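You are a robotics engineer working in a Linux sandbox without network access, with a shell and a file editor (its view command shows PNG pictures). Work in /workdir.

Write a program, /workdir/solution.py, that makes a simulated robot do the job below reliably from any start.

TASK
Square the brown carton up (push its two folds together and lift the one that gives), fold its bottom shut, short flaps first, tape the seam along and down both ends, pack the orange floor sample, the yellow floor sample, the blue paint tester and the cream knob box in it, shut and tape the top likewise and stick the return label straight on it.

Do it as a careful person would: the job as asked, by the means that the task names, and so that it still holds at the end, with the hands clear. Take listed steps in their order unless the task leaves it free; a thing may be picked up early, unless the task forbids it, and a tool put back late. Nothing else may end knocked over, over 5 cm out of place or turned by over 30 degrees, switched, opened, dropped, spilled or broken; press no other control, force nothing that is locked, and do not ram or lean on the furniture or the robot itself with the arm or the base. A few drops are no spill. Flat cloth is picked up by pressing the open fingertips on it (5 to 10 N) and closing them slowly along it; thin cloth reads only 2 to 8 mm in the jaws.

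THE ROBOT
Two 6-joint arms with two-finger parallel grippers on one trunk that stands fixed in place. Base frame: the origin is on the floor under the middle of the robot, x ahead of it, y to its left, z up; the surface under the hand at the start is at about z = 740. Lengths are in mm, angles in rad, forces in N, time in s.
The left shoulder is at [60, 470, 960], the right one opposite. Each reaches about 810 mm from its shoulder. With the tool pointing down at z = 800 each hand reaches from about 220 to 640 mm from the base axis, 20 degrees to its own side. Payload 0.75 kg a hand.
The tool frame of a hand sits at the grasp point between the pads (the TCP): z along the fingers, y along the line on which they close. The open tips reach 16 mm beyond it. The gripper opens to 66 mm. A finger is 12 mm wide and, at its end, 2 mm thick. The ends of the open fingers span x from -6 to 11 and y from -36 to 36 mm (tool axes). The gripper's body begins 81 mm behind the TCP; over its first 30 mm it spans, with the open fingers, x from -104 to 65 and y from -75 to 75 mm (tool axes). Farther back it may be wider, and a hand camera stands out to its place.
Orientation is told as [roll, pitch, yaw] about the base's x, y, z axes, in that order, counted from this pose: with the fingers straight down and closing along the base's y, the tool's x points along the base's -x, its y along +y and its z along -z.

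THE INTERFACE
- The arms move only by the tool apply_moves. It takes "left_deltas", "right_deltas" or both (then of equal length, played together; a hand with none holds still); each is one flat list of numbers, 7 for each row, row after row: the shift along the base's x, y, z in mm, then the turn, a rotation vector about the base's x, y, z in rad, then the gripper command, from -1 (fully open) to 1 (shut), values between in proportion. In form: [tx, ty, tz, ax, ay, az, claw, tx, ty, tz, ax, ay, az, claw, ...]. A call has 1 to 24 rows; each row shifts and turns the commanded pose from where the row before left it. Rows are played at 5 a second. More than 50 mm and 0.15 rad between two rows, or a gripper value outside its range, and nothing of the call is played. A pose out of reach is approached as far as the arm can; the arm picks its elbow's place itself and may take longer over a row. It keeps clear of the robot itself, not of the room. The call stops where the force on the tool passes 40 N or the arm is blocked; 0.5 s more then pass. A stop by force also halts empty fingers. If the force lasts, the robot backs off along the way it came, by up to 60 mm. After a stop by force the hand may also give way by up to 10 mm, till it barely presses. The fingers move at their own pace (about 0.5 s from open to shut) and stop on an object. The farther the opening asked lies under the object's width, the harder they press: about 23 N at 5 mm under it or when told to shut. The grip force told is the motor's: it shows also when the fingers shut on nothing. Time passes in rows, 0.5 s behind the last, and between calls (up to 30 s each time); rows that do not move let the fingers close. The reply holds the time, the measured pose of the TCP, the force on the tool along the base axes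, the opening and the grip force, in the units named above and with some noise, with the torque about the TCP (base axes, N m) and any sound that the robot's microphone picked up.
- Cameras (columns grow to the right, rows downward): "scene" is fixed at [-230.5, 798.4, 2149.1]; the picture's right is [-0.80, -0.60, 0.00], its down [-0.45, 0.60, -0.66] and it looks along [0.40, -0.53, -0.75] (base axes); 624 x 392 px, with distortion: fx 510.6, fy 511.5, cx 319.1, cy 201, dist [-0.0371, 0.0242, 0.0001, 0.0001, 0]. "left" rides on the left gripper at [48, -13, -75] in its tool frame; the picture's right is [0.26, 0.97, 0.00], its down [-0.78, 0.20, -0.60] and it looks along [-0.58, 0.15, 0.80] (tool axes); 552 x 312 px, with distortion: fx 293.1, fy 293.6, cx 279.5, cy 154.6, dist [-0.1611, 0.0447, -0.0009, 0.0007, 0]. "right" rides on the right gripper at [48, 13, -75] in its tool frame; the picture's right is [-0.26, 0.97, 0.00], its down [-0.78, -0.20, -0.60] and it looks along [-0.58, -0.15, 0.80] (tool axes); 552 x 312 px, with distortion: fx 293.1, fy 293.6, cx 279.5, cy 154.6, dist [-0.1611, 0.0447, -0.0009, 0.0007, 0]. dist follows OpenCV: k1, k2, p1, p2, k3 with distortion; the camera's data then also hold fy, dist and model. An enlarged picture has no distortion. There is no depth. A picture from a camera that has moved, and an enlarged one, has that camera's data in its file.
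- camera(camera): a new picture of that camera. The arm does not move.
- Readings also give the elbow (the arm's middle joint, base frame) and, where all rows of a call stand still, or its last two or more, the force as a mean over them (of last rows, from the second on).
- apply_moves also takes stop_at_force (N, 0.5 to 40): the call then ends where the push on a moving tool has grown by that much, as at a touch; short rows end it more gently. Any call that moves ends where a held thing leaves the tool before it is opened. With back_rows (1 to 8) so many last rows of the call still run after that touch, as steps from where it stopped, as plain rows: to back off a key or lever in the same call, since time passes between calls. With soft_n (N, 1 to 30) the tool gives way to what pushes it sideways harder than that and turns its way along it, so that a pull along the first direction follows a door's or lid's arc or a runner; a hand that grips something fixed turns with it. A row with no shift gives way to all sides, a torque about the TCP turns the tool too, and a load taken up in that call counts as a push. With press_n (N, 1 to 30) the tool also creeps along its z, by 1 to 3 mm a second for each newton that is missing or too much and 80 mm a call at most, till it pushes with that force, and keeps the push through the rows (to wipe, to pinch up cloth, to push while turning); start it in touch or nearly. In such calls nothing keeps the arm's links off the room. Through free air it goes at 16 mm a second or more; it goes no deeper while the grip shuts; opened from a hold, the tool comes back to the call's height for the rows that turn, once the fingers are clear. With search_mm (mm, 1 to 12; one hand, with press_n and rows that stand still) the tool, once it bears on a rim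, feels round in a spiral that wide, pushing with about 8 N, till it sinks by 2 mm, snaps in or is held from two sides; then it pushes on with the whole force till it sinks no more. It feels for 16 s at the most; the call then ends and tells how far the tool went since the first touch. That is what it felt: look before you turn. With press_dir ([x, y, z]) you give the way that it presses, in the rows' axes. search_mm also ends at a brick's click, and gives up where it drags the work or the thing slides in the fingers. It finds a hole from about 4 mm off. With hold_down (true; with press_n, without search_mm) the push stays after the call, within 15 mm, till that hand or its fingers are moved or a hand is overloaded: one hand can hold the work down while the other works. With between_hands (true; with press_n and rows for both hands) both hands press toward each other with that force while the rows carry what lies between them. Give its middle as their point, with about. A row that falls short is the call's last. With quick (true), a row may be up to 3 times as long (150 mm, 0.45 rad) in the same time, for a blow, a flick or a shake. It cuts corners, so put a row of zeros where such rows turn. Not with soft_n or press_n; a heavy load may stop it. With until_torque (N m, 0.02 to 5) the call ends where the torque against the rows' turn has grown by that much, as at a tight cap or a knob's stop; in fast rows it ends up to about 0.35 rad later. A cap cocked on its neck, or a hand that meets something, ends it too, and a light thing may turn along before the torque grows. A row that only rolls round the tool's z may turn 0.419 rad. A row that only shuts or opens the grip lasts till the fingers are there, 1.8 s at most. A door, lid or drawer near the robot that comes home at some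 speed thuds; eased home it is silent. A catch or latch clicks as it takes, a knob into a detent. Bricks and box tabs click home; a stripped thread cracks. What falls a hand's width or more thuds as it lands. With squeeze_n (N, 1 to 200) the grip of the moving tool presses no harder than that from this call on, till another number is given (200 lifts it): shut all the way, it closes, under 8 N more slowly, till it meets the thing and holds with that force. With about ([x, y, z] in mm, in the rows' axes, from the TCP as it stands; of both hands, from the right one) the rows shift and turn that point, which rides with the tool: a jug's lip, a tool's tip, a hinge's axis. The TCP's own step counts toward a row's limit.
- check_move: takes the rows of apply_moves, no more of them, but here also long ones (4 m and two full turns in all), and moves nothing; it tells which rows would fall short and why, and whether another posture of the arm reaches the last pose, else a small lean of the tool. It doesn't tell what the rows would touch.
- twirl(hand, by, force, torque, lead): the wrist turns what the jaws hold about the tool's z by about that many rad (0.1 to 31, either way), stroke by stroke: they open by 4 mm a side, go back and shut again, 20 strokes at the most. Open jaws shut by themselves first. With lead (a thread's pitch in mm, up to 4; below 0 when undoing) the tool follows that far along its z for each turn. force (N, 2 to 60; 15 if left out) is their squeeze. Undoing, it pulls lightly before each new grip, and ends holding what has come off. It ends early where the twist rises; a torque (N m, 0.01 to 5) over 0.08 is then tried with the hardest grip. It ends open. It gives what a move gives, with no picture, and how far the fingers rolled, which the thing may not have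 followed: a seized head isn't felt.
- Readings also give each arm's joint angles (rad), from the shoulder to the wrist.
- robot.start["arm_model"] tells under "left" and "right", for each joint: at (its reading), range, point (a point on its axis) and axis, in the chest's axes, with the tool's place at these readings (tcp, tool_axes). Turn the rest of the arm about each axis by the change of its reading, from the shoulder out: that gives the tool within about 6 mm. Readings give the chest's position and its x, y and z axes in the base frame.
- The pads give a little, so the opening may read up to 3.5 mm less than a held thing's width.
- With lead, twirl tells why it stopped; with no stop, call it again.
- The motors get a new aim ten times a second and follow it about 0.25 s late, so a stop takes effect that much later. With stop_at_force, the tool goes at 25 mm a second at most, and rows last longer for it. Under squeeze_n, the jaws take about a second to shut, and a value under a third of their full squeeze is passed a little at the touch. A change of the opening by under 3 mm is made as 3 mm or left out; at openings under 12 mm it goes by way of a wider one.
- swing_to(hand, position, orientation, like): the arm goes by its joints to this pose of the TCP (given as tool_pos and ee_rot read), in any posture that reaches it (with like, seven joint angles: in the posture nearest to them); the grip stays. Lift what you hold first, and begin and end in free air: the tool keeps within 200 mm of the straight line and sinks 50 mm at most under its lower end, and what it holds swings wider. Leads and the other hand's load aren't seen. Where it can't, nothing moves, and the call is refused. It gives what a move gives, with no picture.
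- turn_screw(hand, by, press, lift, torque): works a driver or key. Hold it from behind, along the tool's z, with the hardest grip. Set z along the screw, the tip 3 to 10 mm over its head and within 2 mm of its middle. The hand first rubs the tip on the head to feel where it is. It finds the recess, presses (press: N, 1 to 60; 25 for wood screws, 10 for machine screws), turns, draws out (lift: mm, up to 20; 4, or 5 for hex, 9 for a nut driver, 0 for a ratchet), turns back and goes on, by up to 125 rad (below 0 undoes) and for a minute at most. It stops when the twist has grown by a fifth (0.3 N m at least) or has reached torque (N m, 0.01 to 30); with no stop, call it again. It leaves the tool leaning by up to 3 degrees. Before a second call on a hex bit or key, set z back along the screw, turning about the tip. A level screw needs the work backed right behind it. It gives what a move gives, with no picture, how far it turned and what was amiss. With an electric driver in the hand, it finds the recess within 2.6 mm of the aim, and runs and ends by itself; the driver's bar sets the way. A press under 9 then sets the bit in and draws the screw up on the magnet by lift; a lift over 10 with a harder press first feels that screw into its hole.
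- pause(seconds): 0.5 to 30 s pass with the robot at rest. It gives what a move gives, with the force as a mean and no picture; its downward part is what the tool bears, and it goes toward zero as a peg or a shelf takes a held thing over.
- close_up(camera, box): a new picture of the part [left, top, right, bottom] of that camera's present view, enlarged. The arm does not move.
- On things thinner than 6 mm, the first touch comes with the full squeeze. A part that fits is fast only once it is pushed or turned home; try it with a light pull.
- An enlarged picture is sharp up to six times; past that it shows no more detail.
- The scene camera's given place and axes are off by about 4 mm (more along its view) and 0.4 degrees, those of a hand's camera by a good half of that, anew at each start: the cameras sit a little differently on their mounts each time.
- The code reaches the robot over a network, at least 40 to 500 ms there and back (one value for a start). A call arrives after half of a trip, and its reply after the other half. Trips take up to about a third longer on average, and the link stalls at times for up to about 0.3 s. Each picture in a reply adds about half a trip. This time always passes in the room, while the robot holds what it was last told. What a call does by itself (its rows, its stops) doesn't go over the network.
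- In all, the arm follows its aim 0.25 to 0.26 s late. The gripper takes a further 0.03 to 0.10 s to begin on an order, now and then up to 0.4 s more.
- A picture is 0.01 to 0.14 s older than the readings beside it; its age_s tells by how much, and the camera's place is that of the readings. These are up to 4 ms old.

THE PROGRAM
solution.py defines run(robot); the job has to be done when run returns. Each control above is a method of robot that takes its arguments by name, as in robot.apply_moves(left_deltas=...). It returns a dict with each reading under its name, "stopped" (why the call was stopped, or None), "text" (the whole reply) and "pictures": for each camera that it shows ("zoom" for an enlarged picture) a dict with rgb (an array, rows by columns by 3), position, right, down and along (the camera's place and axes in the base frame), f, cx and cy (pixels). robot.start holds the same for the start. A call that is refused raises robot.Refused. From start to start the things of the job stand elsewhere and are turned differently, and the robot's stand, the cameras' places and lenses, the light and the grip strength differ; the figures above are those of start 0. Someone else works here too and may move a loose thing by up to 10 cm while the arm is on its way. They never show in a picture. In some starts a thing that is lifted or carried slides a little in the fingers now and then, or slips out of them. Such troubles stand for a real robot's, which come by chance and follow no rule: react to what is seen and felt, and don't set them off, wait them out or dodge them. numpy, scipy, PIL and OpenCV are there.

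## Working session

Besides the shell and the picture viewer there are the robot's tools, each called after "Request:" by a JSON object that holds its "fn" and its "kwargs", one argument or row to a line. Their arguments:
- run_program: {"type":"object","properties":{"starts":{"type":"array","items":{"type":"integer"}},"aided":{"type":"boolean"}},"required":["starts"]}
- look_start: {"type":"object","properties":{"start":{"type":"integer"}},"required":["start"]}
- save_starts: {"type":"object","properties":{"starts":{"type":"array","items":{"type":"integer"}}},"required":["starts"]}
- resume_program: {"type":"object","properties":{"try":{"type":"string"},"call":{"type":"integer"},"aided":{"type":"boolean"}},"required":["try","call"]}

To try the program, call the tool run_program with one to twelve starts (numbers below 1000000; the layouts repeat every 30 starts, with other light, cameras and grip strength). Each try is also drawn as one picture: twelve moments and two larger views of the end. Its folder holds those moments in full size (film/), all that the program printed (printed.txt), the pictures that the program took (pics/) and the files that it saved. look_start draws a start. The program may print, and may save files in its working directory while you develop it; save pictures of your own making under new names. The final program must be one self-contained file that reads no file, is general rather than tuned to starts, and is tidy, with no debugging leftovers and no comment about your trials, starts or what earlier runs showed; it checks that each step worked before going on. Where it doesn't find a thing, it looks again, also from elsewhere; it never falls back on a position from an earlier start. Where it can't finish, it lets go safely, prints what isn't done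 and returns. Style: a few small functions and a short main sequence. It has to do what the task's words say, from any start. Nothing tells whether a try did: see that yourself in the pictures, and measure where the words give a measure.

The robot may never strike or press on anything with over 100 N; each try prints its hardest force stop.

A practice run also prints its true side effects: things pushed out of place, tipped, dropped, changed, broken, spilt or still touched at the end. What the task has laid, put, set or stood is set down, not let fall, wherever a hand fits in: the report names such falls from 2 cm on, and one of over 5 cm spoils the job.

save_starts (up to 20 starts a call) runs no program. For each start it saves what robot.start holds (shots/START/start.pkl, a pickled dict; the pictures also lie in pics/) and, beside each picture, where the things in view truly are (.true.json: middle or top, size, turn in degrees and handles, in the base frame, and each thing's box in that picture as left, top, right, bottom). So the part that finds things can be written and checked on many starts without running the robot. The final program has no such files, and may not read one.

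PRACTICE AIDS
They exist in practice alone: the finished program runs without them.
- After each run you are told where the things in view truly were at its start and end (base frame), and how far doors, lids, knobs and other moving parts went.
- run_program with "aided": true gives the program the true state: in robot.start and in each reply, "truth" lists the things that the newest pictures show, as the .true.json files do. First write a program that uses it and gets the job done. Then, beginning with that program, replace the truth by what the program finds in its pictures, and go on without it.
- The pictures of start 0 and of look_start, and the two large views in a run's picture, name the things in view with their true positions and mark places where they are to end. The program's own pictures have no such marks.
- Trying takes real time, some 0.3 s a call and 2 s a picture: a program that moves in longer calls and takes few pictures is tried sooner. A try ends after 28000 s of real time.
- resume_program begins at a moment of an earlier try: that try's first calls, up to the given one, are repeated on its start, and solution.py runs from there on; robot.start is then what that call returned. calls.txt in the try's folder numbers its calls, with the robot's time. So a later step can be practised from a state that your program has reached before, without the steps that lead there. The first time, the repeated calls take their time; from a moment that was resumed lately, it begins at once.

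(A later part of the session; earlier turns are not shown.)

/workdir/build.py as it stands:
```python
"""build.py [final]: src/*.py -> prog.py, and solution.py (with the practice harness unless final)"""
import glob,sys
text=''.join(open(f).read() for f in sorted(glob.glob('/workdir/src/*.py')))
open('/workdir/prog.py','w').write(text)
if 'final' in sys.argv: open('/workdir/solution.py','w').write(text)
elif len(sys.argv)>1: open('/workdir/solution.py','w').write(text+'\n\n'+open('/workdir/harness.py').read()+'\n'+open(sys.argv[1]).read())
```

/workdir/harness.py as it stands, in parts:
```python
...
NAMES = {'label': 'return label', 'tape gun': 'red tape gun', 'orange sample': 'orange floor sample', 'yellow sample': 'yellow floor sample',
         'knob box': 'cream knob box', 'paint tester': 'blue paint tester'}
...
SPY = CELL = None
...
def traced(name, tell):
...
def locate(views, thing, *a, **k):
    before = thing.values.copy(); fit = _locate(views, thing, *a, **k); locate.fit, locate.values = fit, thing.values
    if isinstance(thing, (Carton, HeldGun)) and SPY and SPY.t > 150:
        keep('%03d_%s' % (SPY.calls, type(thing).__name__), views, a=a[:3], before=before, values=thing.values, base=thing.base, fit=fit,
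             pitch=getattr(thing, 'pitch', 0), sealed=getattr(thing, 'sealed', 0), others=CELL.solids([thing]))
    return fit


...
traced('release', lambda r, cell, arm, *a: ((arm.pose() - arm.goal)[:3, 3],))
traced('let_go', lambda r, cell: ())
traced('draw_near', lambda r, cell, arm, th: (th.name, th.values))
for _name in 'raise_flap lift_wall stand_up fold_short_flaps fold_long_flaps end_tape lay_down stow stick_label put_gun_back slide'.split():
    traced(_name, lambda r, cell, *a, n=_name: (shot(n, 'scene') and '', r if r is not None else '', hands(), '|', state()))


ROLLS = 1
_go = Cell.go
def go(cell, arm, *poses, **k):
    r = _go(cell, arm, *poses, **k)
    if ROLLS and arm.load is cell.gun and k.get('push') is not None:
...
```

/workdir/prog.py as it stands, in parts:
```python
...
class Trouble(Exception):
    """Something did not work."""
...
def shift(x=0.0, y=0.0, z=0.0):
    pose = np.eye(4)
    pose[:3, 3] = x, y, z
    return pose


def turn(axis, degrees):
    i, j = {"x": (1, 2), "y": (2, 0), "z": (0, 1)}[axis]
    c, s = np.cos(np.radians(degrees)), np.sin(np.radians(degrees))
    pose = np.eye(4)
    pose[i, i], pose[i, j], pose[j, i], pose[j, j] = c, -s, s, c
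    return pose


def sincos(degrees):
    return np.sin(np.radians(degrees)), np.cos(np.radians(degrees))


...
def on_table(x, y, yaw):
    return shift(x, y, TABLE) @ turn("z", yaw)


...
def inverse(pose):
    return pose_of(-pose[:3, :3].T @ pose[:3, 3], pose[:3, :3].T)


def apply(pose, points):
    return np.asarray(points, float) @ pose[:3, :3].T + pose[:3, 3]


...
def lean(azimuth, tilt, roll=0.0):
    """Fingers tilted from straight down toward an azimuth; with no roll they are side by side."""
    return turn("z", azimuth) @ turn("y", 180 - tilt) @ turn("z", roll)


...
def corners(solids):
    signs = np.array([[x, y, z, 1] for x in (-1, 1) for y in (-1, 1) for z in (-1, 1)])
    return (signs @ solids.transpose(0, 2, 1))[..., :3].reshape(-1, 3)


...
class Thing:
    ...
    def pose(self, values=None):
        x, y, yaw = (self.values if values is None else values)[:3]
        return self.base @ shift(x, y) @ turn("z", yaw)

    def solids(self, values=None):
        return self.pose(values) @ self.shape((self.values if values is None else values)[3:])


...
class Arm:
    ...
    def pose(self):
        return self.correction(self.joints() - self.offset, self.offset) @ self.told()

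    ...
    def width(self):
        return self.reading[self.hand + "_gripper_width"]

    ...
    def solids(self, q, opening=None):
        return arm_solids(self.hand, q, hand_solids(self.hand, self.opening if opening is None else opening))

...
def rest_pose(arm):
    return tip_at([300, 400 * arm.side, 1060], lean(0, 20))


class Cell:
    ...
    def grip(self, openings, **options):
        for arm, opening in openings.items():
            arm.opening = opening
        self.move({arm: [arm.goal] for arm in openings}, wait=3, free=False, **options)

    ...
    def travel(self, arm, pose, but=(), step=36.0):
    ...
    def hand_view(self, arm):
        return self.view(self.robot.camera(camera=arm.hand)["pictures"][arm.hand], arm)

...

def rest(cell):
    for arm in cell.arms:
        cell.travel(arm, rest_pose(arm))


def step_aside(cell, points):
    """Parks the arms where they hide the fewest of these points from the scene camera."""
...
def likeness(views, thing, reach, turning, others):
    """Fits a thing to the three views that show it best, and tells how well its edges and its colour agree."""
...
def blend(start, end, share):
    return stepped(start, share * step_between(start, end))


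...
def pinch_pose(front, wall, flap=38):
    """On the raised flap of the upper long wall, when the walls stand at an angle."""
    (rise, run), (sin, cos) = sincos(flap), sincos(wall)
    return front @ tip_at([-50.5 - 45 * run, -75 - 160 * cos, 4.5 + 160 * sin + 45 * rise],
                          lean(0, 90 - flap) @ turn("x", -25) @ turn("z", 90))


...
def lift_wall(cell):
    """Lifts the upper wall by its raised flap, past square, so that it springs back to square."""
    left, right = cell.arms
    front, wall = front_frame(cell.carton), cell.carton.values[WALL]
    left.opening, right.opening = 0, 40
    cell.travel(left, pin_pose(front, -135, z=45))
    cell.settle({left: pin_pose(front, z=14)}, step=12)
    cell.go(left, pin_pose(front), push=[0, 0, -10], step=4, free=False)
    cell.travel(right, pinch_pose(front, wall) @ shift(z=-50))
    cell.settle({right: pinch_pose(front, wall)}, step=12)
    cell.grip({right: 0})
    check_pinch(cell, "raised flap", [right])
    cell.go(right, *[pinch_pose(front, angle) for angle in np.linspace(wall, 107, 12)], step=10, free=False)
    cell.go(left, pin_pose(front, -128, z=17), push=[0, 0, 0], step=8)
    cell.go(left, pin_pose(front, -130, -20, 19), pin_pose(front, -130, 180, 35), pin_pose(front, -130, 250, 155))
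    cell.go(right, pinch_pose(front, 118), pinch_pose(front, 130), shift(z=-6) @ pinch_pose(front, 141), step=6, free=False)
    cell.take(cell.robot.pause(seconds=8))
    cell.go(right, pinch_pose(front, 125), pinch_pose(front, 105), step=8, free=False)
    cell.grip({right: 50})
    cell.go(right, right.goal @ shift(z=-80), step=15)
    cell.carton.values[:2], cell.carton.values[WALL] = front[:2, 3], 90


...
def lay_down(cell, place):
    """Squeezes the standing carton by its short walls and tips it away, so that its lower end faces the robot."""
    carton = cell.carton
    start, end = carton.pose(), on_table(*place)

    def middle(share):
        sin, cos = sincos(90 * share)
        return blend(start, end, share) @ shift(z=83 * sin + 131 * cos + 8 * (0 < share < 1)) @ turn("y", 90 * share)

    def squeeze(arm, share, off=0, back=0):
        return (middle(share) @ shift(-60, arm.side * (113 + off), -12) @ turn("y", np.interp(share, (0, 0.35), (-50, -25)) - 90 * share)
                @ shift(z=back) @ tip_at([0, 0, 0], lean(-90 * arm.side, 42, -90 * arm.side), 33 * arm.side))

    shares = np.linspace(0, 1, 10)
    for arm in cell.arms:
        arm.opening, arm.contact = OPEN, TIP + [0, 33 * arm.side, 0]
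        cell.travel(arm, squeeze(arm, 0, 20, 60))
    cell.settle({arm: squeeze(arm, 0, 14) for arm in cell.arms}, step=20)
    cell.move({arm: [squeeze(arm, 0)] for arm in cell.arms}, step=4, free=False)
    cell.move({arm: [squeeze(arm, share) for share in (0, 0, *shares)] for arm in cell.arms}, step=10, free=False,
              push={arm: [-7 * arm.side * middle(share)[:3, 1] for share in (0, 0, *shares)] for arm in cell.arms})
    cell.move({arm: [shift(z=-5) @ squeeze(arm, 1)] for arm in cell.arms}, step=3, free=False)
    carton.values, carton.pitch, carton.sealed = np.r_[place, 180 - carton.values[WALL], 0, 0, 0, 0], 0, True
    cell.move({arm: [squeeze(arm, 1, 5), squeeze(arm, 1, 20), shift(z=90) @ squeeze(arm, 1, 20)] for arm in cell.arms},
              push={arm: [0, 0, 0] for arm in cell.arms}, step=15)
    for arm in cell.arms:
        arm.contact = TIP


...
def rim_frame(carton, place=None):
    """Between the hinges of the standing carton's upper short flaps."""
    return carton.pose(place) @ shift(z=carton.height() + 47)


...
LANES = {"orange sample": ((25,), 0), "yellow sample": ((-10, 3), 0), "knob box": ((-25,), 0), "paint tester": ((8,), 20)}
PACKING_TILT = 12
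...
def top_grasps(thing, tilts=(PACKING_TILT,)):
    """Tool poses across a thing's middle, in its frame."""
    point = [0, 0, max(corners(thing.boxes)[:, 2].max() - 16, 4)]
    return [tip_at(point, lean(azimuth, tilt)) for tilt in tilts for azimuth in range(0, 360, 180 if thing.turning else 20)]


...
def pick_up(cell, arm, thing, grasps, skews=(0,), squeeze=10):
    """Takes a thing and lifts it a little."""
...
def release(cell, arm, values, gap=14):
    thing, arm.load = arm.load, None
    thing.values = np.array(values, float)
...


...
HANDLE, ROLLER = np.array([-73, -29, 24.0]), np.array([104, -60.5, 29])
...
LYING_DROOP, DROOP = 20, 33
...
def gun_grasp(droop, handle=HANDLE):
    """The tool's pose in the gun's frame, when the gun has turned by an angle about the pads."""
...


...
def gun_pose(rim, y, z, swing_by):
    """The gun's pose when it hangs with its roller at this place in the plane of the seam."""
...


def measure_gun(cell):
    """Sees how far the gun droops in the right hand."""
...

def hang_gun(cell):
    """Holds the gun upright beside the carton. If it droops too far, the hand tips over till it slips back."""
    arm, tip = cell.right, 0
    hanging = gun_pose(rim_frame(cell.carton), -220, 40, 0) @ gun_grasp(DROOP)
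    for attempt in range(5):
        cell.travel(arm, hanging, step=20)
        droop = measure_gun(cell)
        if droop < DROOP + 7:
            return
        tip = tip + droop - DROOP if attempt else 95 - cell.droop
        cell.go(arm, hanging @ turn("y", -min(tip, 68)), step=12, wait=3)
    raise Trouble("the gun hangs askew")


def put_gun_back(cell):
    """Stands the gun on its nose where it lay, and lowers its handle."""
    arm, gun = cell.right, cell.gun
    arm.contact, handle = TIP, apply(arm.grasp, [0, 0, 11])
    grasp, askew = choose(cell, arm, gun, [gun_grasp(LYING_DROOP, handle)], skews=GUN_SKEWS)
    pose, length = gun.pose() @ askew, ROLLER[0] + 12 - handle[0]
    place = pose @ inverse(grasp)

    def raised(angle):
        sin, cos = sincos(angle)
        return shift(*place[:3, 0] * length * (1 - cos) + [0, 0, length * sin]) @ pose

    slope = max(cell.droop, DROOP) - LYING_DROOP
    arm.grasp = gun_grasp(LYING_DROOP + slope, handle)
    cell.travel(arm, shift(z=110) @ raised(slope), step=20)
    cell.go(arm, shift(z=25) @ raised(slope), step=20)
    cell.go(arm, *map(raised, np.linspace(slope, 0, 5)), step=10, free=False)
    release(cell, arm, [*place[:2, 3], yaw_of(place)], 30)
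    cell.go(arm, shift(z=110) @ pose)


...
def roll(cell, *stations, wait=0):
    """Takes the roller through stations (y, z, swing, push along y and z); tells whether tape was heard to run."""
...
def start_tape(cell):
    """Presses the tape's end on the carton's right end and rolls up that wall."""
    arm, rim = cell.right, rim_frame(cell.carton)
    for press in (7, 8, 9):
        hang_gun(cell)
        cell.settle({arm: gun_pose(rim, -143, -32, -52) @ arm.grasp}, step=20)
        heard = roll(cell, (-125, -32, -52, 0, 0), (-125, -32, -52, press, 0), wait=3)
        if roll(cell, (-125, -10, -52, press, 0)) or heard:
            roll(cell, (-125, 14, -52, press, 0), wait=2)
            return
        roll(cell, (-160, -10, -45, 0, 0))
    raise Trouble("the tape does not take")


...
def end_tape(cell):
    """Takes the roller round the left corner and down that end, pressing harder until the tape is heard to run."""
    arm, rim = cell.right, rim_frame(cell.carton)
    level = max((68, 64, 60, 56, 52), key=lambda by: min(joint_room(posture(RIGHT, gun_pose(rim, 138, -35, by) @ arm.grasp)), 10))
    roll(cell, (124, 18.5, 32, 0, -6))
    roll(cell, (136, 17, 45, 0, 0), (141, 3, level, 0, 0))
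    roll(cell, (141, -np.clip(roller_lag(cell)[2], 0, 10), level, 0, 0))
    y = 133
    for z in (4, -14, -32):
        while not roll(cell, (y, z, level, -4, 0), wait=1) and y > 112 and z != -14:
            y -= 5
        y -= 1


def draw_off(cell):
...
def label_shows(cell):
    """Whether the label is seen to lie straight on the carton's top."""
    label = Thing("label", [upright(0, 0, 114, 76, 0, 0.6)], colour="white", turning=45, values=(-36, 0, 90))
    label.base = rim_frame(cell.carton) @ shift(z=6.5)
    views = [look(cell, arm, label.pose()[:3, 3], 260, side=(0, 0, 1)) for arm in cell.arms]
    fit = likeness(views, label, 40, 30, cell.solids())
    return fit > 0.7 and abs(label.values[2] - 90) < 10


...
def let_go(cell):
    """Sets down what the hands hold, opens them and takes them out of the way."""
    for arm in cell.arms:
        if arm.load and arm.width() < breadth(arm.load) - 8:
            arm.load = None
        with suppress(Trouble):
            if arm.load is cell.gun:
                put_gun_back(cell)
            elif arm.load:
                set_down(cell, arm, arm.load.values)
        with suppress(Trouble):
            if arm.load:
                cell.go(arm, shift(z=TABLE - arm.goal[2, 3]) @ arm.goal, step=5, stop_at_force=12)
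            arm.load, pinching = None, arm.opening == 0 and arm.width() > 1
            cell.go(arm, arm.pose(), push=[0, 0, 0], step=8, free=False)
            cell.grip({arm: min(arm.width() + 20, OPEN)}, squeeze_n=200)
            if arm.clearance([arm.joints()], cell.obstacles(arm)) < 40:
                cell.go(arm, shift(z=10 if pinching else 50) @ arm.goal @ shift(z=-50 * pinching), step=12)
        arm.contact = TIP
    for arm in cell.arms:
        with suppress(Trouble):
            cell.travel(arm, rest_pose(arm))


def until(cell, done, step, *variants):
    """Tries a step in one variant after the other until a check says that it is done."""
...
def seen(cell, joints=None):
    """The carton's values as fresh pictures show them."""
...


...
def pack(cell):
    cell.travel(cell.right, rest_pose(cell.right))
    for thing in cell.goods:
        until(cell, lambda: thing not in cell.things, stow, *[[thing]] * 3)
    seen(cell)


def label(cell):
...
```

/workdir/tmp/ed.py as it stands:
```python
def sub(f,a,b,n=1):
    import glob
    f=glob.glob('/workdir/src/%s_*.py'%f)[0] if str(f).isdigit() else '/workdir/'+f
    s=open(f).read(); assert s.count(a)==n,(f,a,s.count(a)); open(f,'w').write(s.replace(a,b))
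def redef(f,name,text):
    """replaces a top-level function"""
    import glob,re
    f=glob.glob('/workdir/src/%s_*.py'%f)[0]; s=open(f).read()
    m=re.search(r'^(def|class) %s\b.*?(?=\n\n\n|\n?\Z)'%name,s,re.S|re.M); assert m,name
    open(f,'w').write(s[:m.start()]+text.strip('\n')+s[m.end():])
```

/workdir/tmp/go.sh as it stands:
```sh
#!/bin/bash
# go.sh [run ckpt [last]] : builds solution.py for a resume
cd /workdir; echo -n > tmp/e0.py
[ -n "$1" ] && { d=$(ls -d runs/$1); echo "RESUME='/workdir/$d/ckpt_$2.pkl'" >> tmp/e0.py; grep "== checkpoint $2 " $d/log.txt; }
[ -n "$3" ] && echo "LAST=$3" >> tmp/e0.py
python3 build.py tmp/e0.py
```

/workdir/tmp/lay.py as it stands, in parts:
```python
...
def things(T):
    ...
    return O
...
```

Request:
{"fn": "run_program", "kwargs": {
  "starts": [2,11],
  "aided": true
}}

```text
start 2: the program ran to its end; ended at 467 s after 263 calls; force stops 0; side effects: none; picture: runs/094_start2/film.png
truly, at the start (base frame, mm): brown carton middle [422.0, 14.0, 742.0], turned -82.0 degrees; orange floor sample middle [432.0, 315.0, 750.0], turned 76.0 degrees; brown carton inside top [377.0, 8.0, 823.0], turned -82.0 degrees; yellow floor sample middle [643.0, 111.0, 750.0], turned -83.0 degrees; blue paint tester middle [643.0, 297.0, 760.0], turned -45.0 degrees; cream knob box middle [557.0, 213.0, 759.0], turned -93.0 degrees; return label middle [659.0, -178.0, 815.0], turned -90.0 degrees; brown carton back bottom flap middle [353.0, -157.0, 751.0], turned to 0.0 degrees (shut 90.0, open 0.0); brown carton back wall middle [443.0, -144.0, 751.0], turned to 178.0 degrees (shut 90.0, open 0.0); brown carton front bottom flap middle [331.0, 2.0, 742.0], turned to 0.0 degrees (shut 90.0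, open 0.0); brown carton left bottom flap middle [331.0, 32.0, 748.0], turned to 0.0 degrees (shut 90.0, open 0.0); brown carton left wall middle [417.0, 44.0, 748.0], turned to 2.0 degrees (shut 90.0, open 0.0); brown carton back top flap middle [534.0, -132.0, 751.0], turned to 0.0 degrees (shut 90.0, open 0.0); brown carton front top flap middle [512.0, 27.0, 742.0], turned to 0.0 degrees (shut 90.0, open 0.0); brown carton left top flap middle [504.0, 56.0, 748.0], turned to 0.0 degrees (shut 90.0, open 0.0); red tape gun middle [493.0, -359.0, 769.0], turned -1.0 degrees
truly, at the end (base frame, mm): brown carton middle [422.0, 14.0, 742.0], turned -82.0 degrees; orange floor sample middle [432.0, 315.0, 750.0], turned 76.0 degrees; brown carton inside top [377.0, 8.0, 823.0], turned -82.0 degrees; yellow floor sample middle [643.0, 111.0, 750.0], turned -83.0 degrees; blue paint tester middle [643.0, 297.0, 760.0], turned -45.0 degrees; cream knob box middle [557.0, 213.0, 759.0], turned -93.0 degrees; return label middle [659.0, -178.0, 815.0], turned -90.0 degrees; red tape gun middle [493.0, -359.0, 769.0], turned -1.0 degrees; brown carton back bottom flap middle [353.0, -157.0, 751.0], turned to 0.0 degrees (shut 90.0, open 0.0); brown carton back wall middle [443.0, -144.0, 751.0], turned to 178.0 degrees (shut 90.0, open 0.0)
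truly, parts that move: brown carton back bottom flap turns from 90 (shut) to 0 (open) degrees: 0 at the start, 0 to 0 on the way, 0 at the end; brown carton back wall turns from 90 (shut) to 0 (open) degrees: 178 at the start, 178 to 178 on the way, 178 at the end; brown carton front bottom flap turns from 90 (shut) to 0 (open) degrees: 0 at the start, 0 to 0 on the way, 0 at the end; brown carton left bottom flap turns from 90 (shut) to 0 (open) degrees: 0 at the start, 0 to 0 on the way, 0 at the end; brown carton left wall turns from 90 (shut) to 0 (open) degrees: 2 at the start, 2 to 2 on the way, 2 at the end; brown carton back top flap turns from 90 (shut) to 0 (open) degrees: 0 at the start, 0 to 0 on the way, 0 at the end; brown carton front top flap turns from 90 (shut) to 0 (open) degrees: 0 at the start, 0 to 0 on the way, 0 at the end; brown carton left top flap turns from 90 (shut) to 0 (open) degrees: 0 at the start, 0 to 0 on the way, 0 at the end
old 24 iters 2.2 rms [1.7, 1.9, 4.5, 0.5, 0.9, 2.1, 2.4, 1.8, 5.0, 1.0, 1.1, 2.9] mean z [-0.3, -0.1, 2.0, 1.0]
new 24 iters 1.9 rms [1.6, 1.5, 4.6, 0.7, 0.9, 1.2, 1.1, 1.2, 2.9, 0.7, 1.0, 0.9] mean z [-0.2, 0.0, 2.0, -0.4]

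start 11: the program ran to its end; ended at 508 s after 264 calls; force stops 0; side effects: none; picture: runs/094_start11/film.png
truly, at the start (base frame, mm): brown carton middle [417.0, -47.0, 742.0], turned -94.0 degrees; orange floor sample middle [530.0, 137.0, 750.0], turned -98.0 degrees; brown carton inside top [373.0, -44.0, 823.0], turned -94.0 degrees; yellow floor sample middle [417.0, 195.0, 750.0], turned 90.0 degrees; blue paint tester middle [596.0, -84.0, 760.0], turned -59.0 degrees; cream knob box middle [602.0, -221.0, 759.0], turned -149.0 degrees; return label middle [665.0, -362.0, 815.0], turned -100.0 degrees; brown carton left bottom flap middle [332.0, -11.0, 748.0], turned to 0.0 degrees (shut 90.0, open 0.0); brown carton left wall middle [420.0, -17.0, 748.0], turned to 2.0 degrees (shut 90.0, open 0.0); brown carton front bottom flap middle [326.0, -40.0, 742.0], turned to 0.0 degrees (shut 90.0, open 0.0); brown carton left top flap middle [507.0, -23.0, 748.0], turned to 0.0 degrees (shut 90.0, open 0.0); brown carton front top flap middle [509.0, -53.0, 742.0], turned to 0.0 degrees (shut 90.0, open 0.0); red tape gun middle [436.0, -507.0, 769.0], turned 6.0 degrees; brown carton back bottom flap middle [315.0, -200.0, 751.0], turned to 0.0 degrees (shut 90.0, open 0.0); brown carton back wall middle [406.0, -206.0, 751.0], turned to 178.0 degrees (shut 90.0, open 0.0); brown carton right bottom flap middle [317.0, -230.0, 745.0], turned to -0.0 degrees (shut 90.0, open 0.0)
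truly, at the end (base frame, mm): brown carton middle [417.0, -47.0, 742.0], turned -94.0 degrees; orange floor sample middle [530.0, 137.0, 750.0], turned -98.0 degrees; brown carton inside top [373.0, -44.0, 823.0], turned -94.0 degrees; yellow floor sample middle [417.0, 195.0, 750.0], turned 90.0 degrees; blue paint tester middle [596.0, -84.0, 760.0], turned -59.0 degrees; cream knob box middle [602.0, -221.0, 759.0], turned -149.0 degrees; return label middle [665.0, -362.0, 815.0], turned -100.0 degrees; red tape gun middle [436.0, -507.0, 769.0], turned 6.0 degrees; brown carton right bottom flap middle [317.0, -230.0, 745.0], turned to -0.0 degrees (shut 90.0, open 0.0); brown carton back bottom flap middle [315.0, -200.0, 751.0], turned to 0.0 degrees (shut 90.0, open 0.0); brown carton right wall middle [404.0, -237.0, 745.0], turned to 2.0 degrees (shut 90.0, open 0.0); brown carton back wall middle [406.0, -206.0, 751.0], turned to 178.0 degrees (shut 90.0, open 0.0); brown carton right top flap middle [491.0, -242.0, 745.0], turned to -0.0 degrees (shut 90.0, open 0.0); brown carton back top flap middle [497.0, -213.0, 751.0], turned to 0.0 degrees (shut 90.0, open 0.0)
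truly, parts that move: brown carton left bottom flap turns from 90 (shut) to 0 (open) degrees: 0 at the start, 0 to 0 on the way, 0 at the end; brown carton left wall turns from 90 (shut) to 0 (open) degrees: 2 at the start, 2 to 2 on the way, 2 at the end; brown carton front bottom flap turns from 90 (shut) to 0 (open) degrees: 0 at the start, 0 to 0 on the way, 0 at the end; brown carton left top flap turns from 90 (shut) to 0 (open) degrees: 0 at the start, 0 to 0 on the way, 0 at the end; brown carton front top flap turns from 90 (shut) to 0 (open) degrees: 0 at the start, 0 to 0 on the way, 0 at the end; brown carton back bottom flap turns from 90 (shut) to 0 (open) degrees: 0 at the start, 0 to 0 on the way, 0 at the end; brown carton back wall turns from 90 (shut) to 0 (open) degrees: 178 at the start, 178 to 178 on the way, 178 at the end; brown carton right bottom flap turns from 90 (shut) to 0 (open) degrees: -0 at the start, -0 to -0 on the way, -0 at the end
old 24 iters 2.2 rms [1.6, 1.4, 4.3, 0.6, 0.6, 1.6, 2.6, 2.1, 4.3, 1.1, 1.1, 2.7] mean z [-0.3, -0.4, 2.0, 1.5]
new 24 iters 1.9 rms [1.6, 1.6, 5.0, 0.6, 0.6, 1.0, 1.0, 1.3, 3.1, 0.7, 1.0, 0.7] mean z [0.2, -0.0, 1.5, -0.1]
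```

```bash
cd /workdir && sed -n '/checkpoint 9 /,/checkpoint 10/p' runs/092_start13/log.txt | grep -E "roll|tape_shows|measure_gun|~|!!" | sed -E 's/  */ /g; s/\[ /[/g; s/\.([] ])/\1/g' | cut -c1-130 | awk '/roll/ && !/\[-?1[2-4][0-9] /{next} {print}' | head -90; grep label_shows runs/092_start13/log.txt | cut -c1-300
```

```text
580/1351 measure_gun droop 57 grip 23.2 21.9 true 55
585/1362 measure_gun droop 55 grip 22.9 21.9 true 56
590/1371 measure_gun droop 50 grip 22.9 21.9 true 52
596/1384 measure_gun droop 28 grip 22.9 21.9 true 28
600/1393 roll [-125 -32] read [-2 -125 -42] [4 -10 -8] w22.3 rip, snap, rip
601/1395 roll [-125 -10] read [-6 -116 -24] [1 -7 -9] w23.7 snap, rip
602/1397 roll [-125 14] read [-3 -115 2] [1 -5 -10] w23.9 rip
603/1400 roll [-124 29] read [2 -120 25] [6 -4 -7] w22.1
613/1432 roll [124 18] read [-2 115 17] [-4 -6 3] w21.9
614/1436 roll [141 3] read [2 140 5] [-5 -8 -3] w21.9
615/1437 roll [141 -0] read [2 140 3] [-3 -5 -3] w21.9
616/1438 roll [133 4] read [2 125 -0] [7 13 -7] w22.1 rip
617/1440 roll [132 -14] read [4 125 -10] [-0 3 -2] w22.1
618/1442 roll [131 -32] read [3 124 -27] [1 4 -1] w22.3
619/1444 roll [126 -32] read [1 120 -36] [5 12 -8] w22.5
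620/1445 roll [121 -32] read [1 116 -36] [6 12 -7] w23.2
629/1470 ~ heard: snap ['draw_off:1547', 'play:649']
650/1522 tape_shows ###############.
679/1586 measure_gun droop 57 grip 23.1 21.9 true 55
684/1598 measure_gun droop 53 grip 22.9 21.9 true 55
689/1607 measure_gun droop 50 grip 23.2 21.9 true 50
695/1619 measure_gun droop 29 grip 22.9 21.9 true 29
699/1629 roll [-125 -32] read [-1 -123 -41] [3 -10 -7] w23.0 rip, snap, rip
700/1630 roll [-125 -10] read [-6 -117 -25] [0 -8 -10] w24.2
701/1633 roll [-125 14] read [-2 -115 1] [3 -6 -9] w24.2
702/1636 roll [-124 29] read [2 -121 25] [6 -4 -6] w21.9
712/1667 roll [124 18] read [-2 114 17] [-4 -5 2] w21.9
713/1671 roll [141 3] read [3 141 5] [-5 -9 -2] w21.9
714/1672 roll [141 -0] read [3 140 3] [-1 -1 -2] w21.9
715/1674 roll [133 4] read [3 125 -1] [6 11 -7] w22.1
716/1675 roll [128 4] read [3 122 -0] [7 13 -7] w22.3
717/1676 roll [123 4] read [3 118 -1] [6 12 -6] w23.0
729/1706 ~ heard: snap ['draw_off:1547', 'play:649']
750/1759 tape_shows ###############.
776/1807 measure_gun droop 57 grip 22.6 21.9 true 55
781/1818 measure_gun droop 54 grip 22.7 21.9 true 55
786/1827 measure_gun droop 48 grip 22.7 21.9 true 49
792/1839 measure_gun droop 32 grip 23.0 21.9 true 32
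796/1849 roll [-125 -32] read [-2 -125 -40] [6 -10 -8] w22.8 rip, snap, rip
797/1850 roll [-125 -10] read [-4 -119 -23] [-2 -6 -9] w23.7 snap, rip
798/1852 roll [-125 14] read [-2 -117 3] [1 -5 -8] w23.9
799/1856 roll [-124 29] read [3 -121 26] [6 -5 -6] w22.1
809/1887 roll [124 19] read [-1 114 17] [-4 -5 2] w22.1 rip
810/1891 roll [141 3] read [4 139 5] [-5 -9 -4] w21.9
811/1892 roll [141 0] read [3 138 1] [-3 -4 -2] w21.9
812/1894 roll [133 4] read [4 123 -1] [6 13 -6] w22.3
813/1895 roll [128 4] read [3 121 -1] [6 14 -6] w22.5
814/1896 roll [123 4] read [3 117 -1] [5 14 -5] w23.0
822/1912 ~ heard: snap ['draw_off:1543', 'play:649']
843/1972 tape_shows ################
903/2114 label_shows False fit 0.89 [-41.  -2.  91.] {'name': 'return label', 'centre': [360.0, -45.0, 845.0], 'size': [76.0, 114.0, 0.0], 'yaw': 21.0, 'tilt': 0, 'foot_top_z': [844.0, 845.0]}
```

```bash
cd /workdir && awk -F/ '($1>=620&&$1<=624)||($1>=717&&$1<=724)||($1>=814&&$1<=820)' runs/092_start13/log.txt | sed -E 's/  */ /g; s/\[ /[/g; s/\.([] ])/\1/g' | cut -c1-130; for r in 092_start13 092_start2 092_start5; do echo $r; sed -n '/checkpoint 5 /,/checkpoint 6/p' runs/$r/log.txt | grep -E "roll|tape_shows|measure_gun|~|!!" | sed -E 's/  */ /g; s/\[ /[/g; s/\.([] ])/\1/g' | cut -c1-110 | awk '/roll/ && !/roll \[-?1[1-4][0-9] /{next} {print}'; done
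```

```text
620/1445 roll [121 -32] read [1 116 -36] [6 12 -7] w23.2
621/1446 roll [116 -32] read [1 112 -36] [6 11 -7] w23.7
622/1447 roll [111 -32] read [1 108 -37] [5 12 -8] w24.2
623/1447 end_tape l err[0 3 0] w0 r err[2 4 -11] w24 | [453 -26 792] -50.0/90 bbf:90 btf:90 fbf:90 ftf:90 lbf:90 ltf:94 lw:89 rbf:
717/1676 roll [123 4] read [3 118 -1] [6 12 -6] w23.0
718/1678 roll [118 4] read [2 114 -0] [6 13 -6] w23.2
719/1679 roll [113 4] read [2 109 -0] [6 13 -7] w23.9
720/1680 roll [108 4] read [1 106 -1] [6 13 -8] w24.4
721/1682 roll [107 -14] read [3 106 -11] [-0 5 -2] w24.4
722/1684 roll [106 -32] read [2 104 -30] [-1 5 -1] w24.6
723/1684 end_tape l err[-1 3 0] w0 r err[1 3 -1] w25 | [455 -30 792] -50.0/90 bbf:90 btf:90 fbf:90 ftf:90 lbf:90 ltf:95 lw:89 rbf:
814/1896 roll [123 4] read [3 117 -1] [5 14 -5] w23.0
815/1898 roll [118 4] read [2 114 -0] [7 13 -6] w23.5
816/1899 roll [113 4] read [2 110 -2] [7 14 -6] w23.9
817/1900 roll [108 4] read [3 107 -1] [6 14 -7] w24.4 rip
818/1902 roll [107 -14] read [3 106 -11] [-1 4 -2] w24.6
819/1904 roll [106 -32] read [3 105 -30] [-1 4 -2] w24.6 rip, snap, rip
820/1904 end_tape l err[-1 2 0] w0 r err[1 4 -0] w25 | [456 -32 792] -50.0/90 bbf:90 btf:90 fbf:90 ftf:91 lbf:90 ltf:95 lw:89 rbf:
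092_start13
305/716 measure_gun droop 54 grip 22.8 21.9 true 55
310/728 measure_gun droop 53 grip 23.3 21.9 true 55
315/738 measure_gun droop 47 grip 22.8 21.9 true 48
321/750 measure_gun droop 32 grip 23.2 21.9 true 32
324/758 roll [-125 -32] read [-2 -125 -38] [7 -12 -6] w22.1 rip
325/760 roll [-125 -10] read [-4 -117 -19] [2 -6 -9] w23.2
326/762 roll [-125 14] read [-3 -117 5] [1 -5 -8] w23.5 rip
327/765 roll [-124 29] read [1 -121 27] [7 -5 -4] w22.1
337/796 roll [124 18] read [-4 116 18] [-6 -5 2] w22.1 rip
338/802 roll [141 3] read [-0 142 4] [-6 -11 -5] w21.9
339/803 roll [141 -0] read [-1 141 2] [1 -0 -3] w21.9
340/804 roll [133 4] read [2 129 -1] [8 15 -6] w22.1
341/806 roll [128 4] read [1 127 -1] [9 16 -5] w22.3
342/807 roll [123 4] read [1 125 -1] [9 16 -5] w22.5 rip
343/809 roll [122 -14] read [-0 124 -13] [1 6 -2] w22.8
344/810 roll [121 -32] read [0 122 -28] [-0 5 -2] w23.0 rip
347/820 ~ heard: snap ['draw_off:1543', 'play:649']
371/893 tape_shows ################
092_start2
300/618 measure_gun droop 30 grip 33.3 21.7 true 28
305/628 measure_gun droop 46 grip 32.7 21.7 true 46
310/635 measure_gun droop 45 grip 33.2 21.7 true 45
316/646 measure_gun droop 44 grip 32.6 21.7 true 44
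322/657 measure_gun droop 43 grip 33.4 21.7 true 42
328/668 measure_gun droop 41 grip 32.8 21.7 true 41
365/762 tape_shows ...#...#........
413/846 measure_gun droop 33 grip 33.1 21.7 true 32
418/856 measure_gun droop 33 grip 32.6 21.7 true 33
422/863 roll [-125 -32] read [-4 -129 -41] [5 -12 -6] w21.7 rip
423/864 roll [-125 -10] read [-5 -127 -22] [2 -9 -8] w21.9 rip
424/866 roll [-125 14] read [-4 -126 3] [1 -8 -8] w22.0 rip
425/869 roll [-124 29] read [-1 -124 25] [6 -5 -5] w21.8
435/898 roll [124 19] read [-5 115 18] [-3 -4 2] w21.7 rip
436/903 roll [141 3] read [-1 138 4] [-7 -9 -3] w21.7
437/904 roll [141 0] read [-2 138 2] [-1 -1 -2] w21.7
438/905 roll [133 4] read [-3 131 -5] [8 13 -6] w21.7 rip
439/906 roll [132 -14] read [-4 129 -22] [3 9 -4] w21.8 rip
440/908 roll [131 -32] read [-4 128 -30] [-1 3 -1] w21.8 rip
444/918 ~ heard: snap ['draw_off:1544', 'play:649']
466/981 tape_shows ################
092_start5
282/598 measure_gun droop 19 grip 26.3 21.7 true 52
287/608 measure_gun droop 50 grip 26.6 21.7 true 52
292/616 measure_gun droop 50 grip 25.9 21.7 true 52
298/627 measure_gun droop 44 grip 26.0 21.7 true 44
304/639 measure_gun droop 38 grip 26.1 21.7 true 39
308/647 roll [-125 -32] read [-0 -125 -36] [3 -11 -5] w21.8 rip
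309/648 roll [-125 -10] read [-1 -120 -19] [1 -7 -9] w22.9 rip
310/650 roll [-125 14] read [-1 -120 4] [0 -7 -10] w22.9 rip
311/653 roll [-124 29] read [2 -118 23] [5 -5 -5] w21.8
321/682 roll [124 19] read [-11 131 -0] [-6 -4 -7] w21.7
322/687 roll [141 3] read [3 141 4] [-8 -10 -5] w21.7
323/688 roll [141 0] read [3 141 1] [0 -0 -2] w21.7
324/689 roll [133 4] read [4 124 -3] [10 15 -4] w21.8 rip
325/691 roll [132 -14] read [3 123 -18] [5 9 -4] w21.8
326/693 roll [131 -32] read [2 123 -29] [-0 3 -2] w21.8
327/694 roll [126 -32] read [1 121 -38] [8 14 -7] w22.0 rip
330/702 ~ heard: snap ['draw_off:1543', 'play:649']
354/768 tape_shows ################
```

```bash
cd /workdir && grep -h "is_there tape gun" runs/092_start{2,5,13}/log.txt | sed -E 's/  */ /g' | awk 'NR%2==1' | cut -c1-90; cd tmp && python3 - <<'EOF'
from ed import *
# squaring: bear down before the pin lets go
sub(6,"""    cell.go(right, *[pinch_pose(front, angle) for angle in np.linspace(wall, 107, 12)], step=10, free=False)
""","""    angles = np.linspace(wall, 107, 12)
    cell.go(right, *[pinch_pose(front, angle) for angle in angles], step=10, free=False,
            push=[[0, 0, force] for force in np.interp(angles, (90, 107), (0, -5))])
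""")
sub(6,"""shift(z=-6) @ pinch_pose(front, 141), step=6, free=False)""","""shift(z=-6) @ pinch_pose(front, 141), step=6, free=False,
            push=[[0, 0, force] for force in (-4, -2, 0)])""")
sub(6,"""        sin, cos = sincos(90 * share)
        return blend(start, end, share) @ shift(z=83 * sin + 131 * cos + 8 * (0 < share < 1)) @ turn("y", 90 * share)
""","""        edge = blend(start @ shift(83), end @ shift(-131), min(share / 0.55, 1))
        return edge @ shift(z=np.interp(share, (0, 0.1, 0.55, 0.75), (0, 13, 13, 0))) @ turn("y", 90 * share) @ shift(-83, 0, 131)
""")
sub(6,"and tips it away, so that its lower end faces the robot.","and rolls it away over its far edge, open end toward the robot.")
sub(5,"""def rest(cell):
    for arm in cell.arms:
""","""def rest(cell):
    \"\"\"Takes both hands out of the way; the left one may have to wait for the right one.\"\"\"
    with suppress(Trouble):
        cell.travel(cell.left, rest_pose(cell.left))
    for arm in reversed(cell.arms):
""")
sub(9,"""    for arm in cell.arms:
        with suppress(Trouble):
            cell.travel(arm, rest_pose(arm))
""","""    with suppress(Trouble):
        rest(cell)
""")
sub(8,"fit = likeness(views, label, 40, 30, cell.solids())","fit = likeness(views, label, 40, 30, ())")
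redef(8,'hang_gun','''
def hang_gun(cell):
    """Holds the gun upright beside the carton. If it droops too far, the hand tips over and eases its grip till it slips back."""
    arm, tip = cell.right, 24
    hanging = gun_pose(rim_frame(cell.carton), -220, 40, 0) @ gun_grasp(DROOP)
    for attempt in range(5):
        cell.travel(arm, hanging, step=20)
        droop = measure_gun(cell)
        if droop < DROOP + 7:
            return
        tip += (droop - DROOP) * bool(attempt)
        cell.go(arm, hanging @ turn("y", -min(tip, 68)), step=12)
        for squeeze in (12, 12, 200):
            cell.grip({arm: 0}, squeeze_n=squeeze)
    raise Trouble("the gun hangs askew")
''')
sub(8,"""-143, -32, -52)""","""-143, -25, -52)""")
sub(8,"""roll(cell, (-125, -32, -52, 0, 0), (-125, -32, -52, press, 0), wait=3)""","""roll(cell, (-125, -25, -52, 0, 0), (-125, -25, -52, press, 0), wait=3)""")
sub(8,"""roll(cell, (-125, -10, -52, press, 0))""","""roll(cell, (-125, -4, -52, press, 0))""")
sub(8,"""    y = 133
    for z in (4, -14, -32):
        while not roll(cell, (y, z, level, -4, 0), wait=1) and y > 112 and z != -14:
            y -= 5
        y -= 1
""","""    y, slack = 133, arm.width()

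    def press(z):
        \"\"\"The push twists the gun in the jaws, which opens them a little and lowers the roller.\"\"\"
        return roll(cell, (y, z + 12 * (arm.width() - slack), level, -4, 0), wait=1)

    for z, twist in ((1, 0.9), (-23, 1.7)):
        while not press(z) and y > 110 and arm.width() < slack + twist:
            y -= 4
        y -= 3
    press(-30)
""")
redef(7,'stow','''
def check_grasp(cell, arm):
    """Sees where the thing that a hand holds lies between its fingers."""
    held = copy(arm.load)
    held.base, held.values = arm.pose() @ inverse(arm.grasp), np.zeros(3)
    if locate([cell.hand_view(arm)], held, 12, min(held.turning, 8), step=3) > 0.7:
        arm.grasp = inverse(held.pose()) @ arm.pose()


def stow(cell, thing):
    """Lays a thing in its lane. The hand nearly fills the carton, so it tilts about its middle to reach a side."""
    arm, rim, (tilts, floor) = cell.left, rim_frame(cell.carton), LANES[thing.name]
    side = np.sign(tilts[0])

    def inside(x, tilt, z=None):
        attitude = turn("y", -tilt) @ lean(-90, PACKING_TILT)
        rail, points = apply(attitude, [-5, 0, -93]), corners(attitude @ arm.held())
        return rim @ shift(x - rail[0], -points[:, 1].mean(), floor - 96 - points[:, 2].min() if z is None else z - rail[2]) @ attitude

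    pick_up(cell, arm, thing, top_grasps(thing))
    cell.travel(arm, inside(-35 * side, 20 * side, 254), step=30)
    check_grasp(cell, arm)
    last = [inside(0, tilt) for tilt in tilts]
    way = [inside(x * side, 20 * side, z) for x, z in ((-35, 215), (-35, 185), (-35, 168), (10, 138), (10, 115), (-7, 88), (-7, 61))]
    cell.go(arm, way[0], step=12)
    cell.go(arm, way[1], step=8)
    cell.go(arm, *way[2:5], step=12, free=False)
    cell.go(arm, *[pose for pose in way[5:] if pose[2, 3] > last[0][2, 3] + 12], *[shift(z=8) @ pose for pose in last], last[-1],
            step=8, free=False)
    cell.go(arm, shift(z=-2 - np.clip((arm.pose() - arm.goal)[2, 3], 0, 10)) @ last[-1], step=4, free=False)
    leave = shift(z=30) @ last[-1], inside(0, 0.7 * tilts[-1], 144), inside(0, 0, 234)
    release(cell, arm, thing.values, 8)
    cell.things.remove(thing)
    cell.go(arm, leave[0], step=8, free=False)
    cell.go(arm, *leave[1:], step=15)
''')
sub(9,"""    cell.travel(cell.right, rest_pose(cell.right))
    for thing in cell.goods:
        until(cell, lambda: thing not in cell.things, stow, *[[thing]] * 3)
    seen(cell)
""","""    for thing in cell.goods:
        cell.travel(cell.right, rest_pose(cell.right))
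        until(cell, lambda: thing not in cell.things, stow, *[[thing]] * 3)
        seen(cell)
""")
sub('harness.py',"traced('let_go', lambda r, cell: ())","""traced('let_go', lambda r, cell: ())
traced('check_grasp', lambda r, cell, arm: ('fit %.2f' % locate.fit, locate.values))


def contents():
    c = SPY.T.get('brown carton')
    if not c: return ''
    P = inverse(on_table(*c['centre'][:2], c['yaw'] + 90) @ shift(-81.5))
    return ' '.join('%s%s/%.0f/%s' % (n[0], apply(P, SPY.T[NAMES[n]]['centre']), (SPY.T[NAMES[n]]['yaw'] - c['yaw'] + 90) % 180 - 90, SPY.T[NAMES[n]].get('tilt')) for n in LANES)
traced('pack', lambda r, cell: (contents(),))""")
EOF
grep -n "traced('pack'\|STEPS" ../harness.py | head; cat t13.py | head -40
```

```text
284/598 is_there tape gun fit 0.93 [ 534. -349. -2.] miss [ 3. 1. -1.]
397/826 is_there tape gun fit 0.93 [ 543. -349. -4.] miss [ 3. 1. -1.]
268/577 is_there tape gun fit 0.92 [ 503. -392. 1.] miss [-3. 4. 1.]
292/695 is_there tape gun fit 0.92 [ 481. -355. 5.] miss [-8. 0. -0.]
566/1328 is_there tape gun fit 0.94 [ 487. -356. 4.] miss [-8. -0. -1.]
664/1562 is_there tape gun fit 0.93 [ 494. -356. 4.] miss [-8. 0. -1.]
761/1783 is_there tape gun fit 0.91 [ 502. -359. 2.] miss [-8. -0. -2.]
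111:traced('pack', lambda r, cell: (contents(),))
149:    log('== checkpoint', number, 'after', STEPS[number - 1][0] if isinstance(number, int) else '')
186:    for number in range(first, min(len(STEPS), LAST)):
188:            STEPS[number][1](cell); checkpoint(number + 1)
190:            log('STOP in', STEPS[number][0], repr(e), '' if isinstance(e, Trouble) else traceback.format_exc()[-700:]); print('STOP in', STEPS[number][0], e)
from off import *
prog.watch_carton=lambda *a,**k: True
prog.is_there=lambda *a,**k: 1
def mg(cell):
    cell.n=getattr(cell,'n',0)+1; d=(50,50,31)[(cell.n-1)%3]; cell.right.grasp=gun_grasp(d); cell.droop=50; return d
prog.measure_gun=mg; prog.check_pinch=lambda *a: 0
Cell.hand_view=lambda *a: None; Cell.scene_view=lambda *a: None
Arm.width=lambda s: breadth(s.load) if s.load else s.reading[s.hand+'_gripper_width'] if s.opening else s.fake
Arm.fake=0
pu=prog.pick_up
def pick(cell,arm,thing,*a):
    arm.fake=breadth(thing); cell.but=[cell.carton,thing]; pu(cell,arm,thing,*a); arm.fake=0
prog.pick_up=pick
def lg(cell): print('  let_go',sys.exc_info()[1]); raise SystemError
prog.let_go=lg
import time
prog.roller_lag=lambda cell: np.zeros(3)
ps=prog.press_shut
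def press(cell,*a):
    try: ps(cell,*a)
    except Trouble as e:
        if 'did not shut' not in str(e): raise
    cell.carton.values[:3]+=5,0,-3.5
prog.press_shut=press
for k in [int(a) for a in sys.argv[1:]] or range(30):
    r,cell=world(k); c=cell.carton; out=''; rest(cell); cell.worst={}; t0=time.time()
    def S(tag,f,*a):
        global out
        f(cell,*a); out+=report(cell,tag,6)
    try:
        S('clear',clear_bench); cell.but=[c]; rest(cell); p=roomiest(cell,FLAT_PLACES,(262,380),6); out+=' '+str(p)
        S('slide',slide,p); S('hook',raise_flap,2); c.values[FAR]=-38; S('lift',lift_wall); rest(cell); S('up',stand_up,FIRST_STAND); S('short',fold_short_flaps); S('long',fold_long_flaps,roomiest(cell,TAPING_STANDS-[0,0,6*c.sealed],(166,226),20))
        S('take',take_gun); S('start',start_tape); S('tape',run_tape); S('end',end_tape); S('off',draw_off); S('put',put_gun_back); rest(cell); S('lay',lay_down,LYING); rest(cell); S('up2',stand_up,PACKING_STAND); rest(cell)
        for t in cell.goods: S('stow',stow,t)
        S('short2',fold_short_flaps); S('long2',fold_long_flaps,roomiest(cell,TAPING_STANDS-[0,0,6*c.sealed],(166,226),20)); S('take',take_gun); S('start',start_tape); S('tape',run_tape); S('end',end_tape); S('off',draw_off); S('put',put_gun_back); rest(cell); S('slide2',slide,(400,10,15)); rest(cell); cell.but=[cell.label]; S('label',stick_label)
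    except (Trouble,SystemError) as e:
        import traceback; out+=' [%s %s]'%(e,[f.name for f in traceback.extract_tb(sys.exc_info()[2])][2:])
    print(k,out,r.n,round(r.t),'%.0fs'%(time.time()-t0),flush=True)
```

```bash
cd /workdir/tmp && python3 - <<'EOF'
from ed import *
sub(8,"pose, length = gun.pose() @ askew, ROLLER[0] + 12 - handle[0]","pose, length = gun.pose() @ shift(-6) @ askew, ROLLER[0] + 12 - handle[0]")
sub('harness.py',"\ntraced('pack', lambda r, cell: (contents(),))","")
sub('harness.py',"if isinstance(number, int) else '')","if isinstance(number, int) else '', contents() if number in (8, 9) and SPY.T else '')")
sub('tmp/t13.py',"prog.measure_gun=mg;","prog.measure_gun=mg; prog.check_grasp=lambda *a: 0;")
EOF
cd ..; python3 build.py; cd tmp; (timeout 200 python3 t13.py 5 > o5.txt 2>&1 &  timeout 200 python3 t13.py 1 > o1.txt 2>&1; wait); cat o5.txt o1.txt | cut -c1-900; cd ..; tmp/go.sh
```

```text
5  (455, -10, -4) lift{Lplat=3, Rplat=6} up{Lq5=-1} label{Rcarto=-1, Lcarto=-1} 445 1051 36s
1  (462, -20, 0) stow{Lyello=5} start{Rlabel=0} label{Rcarto=-1, Lcarto=-1} 508 1179 41s
```

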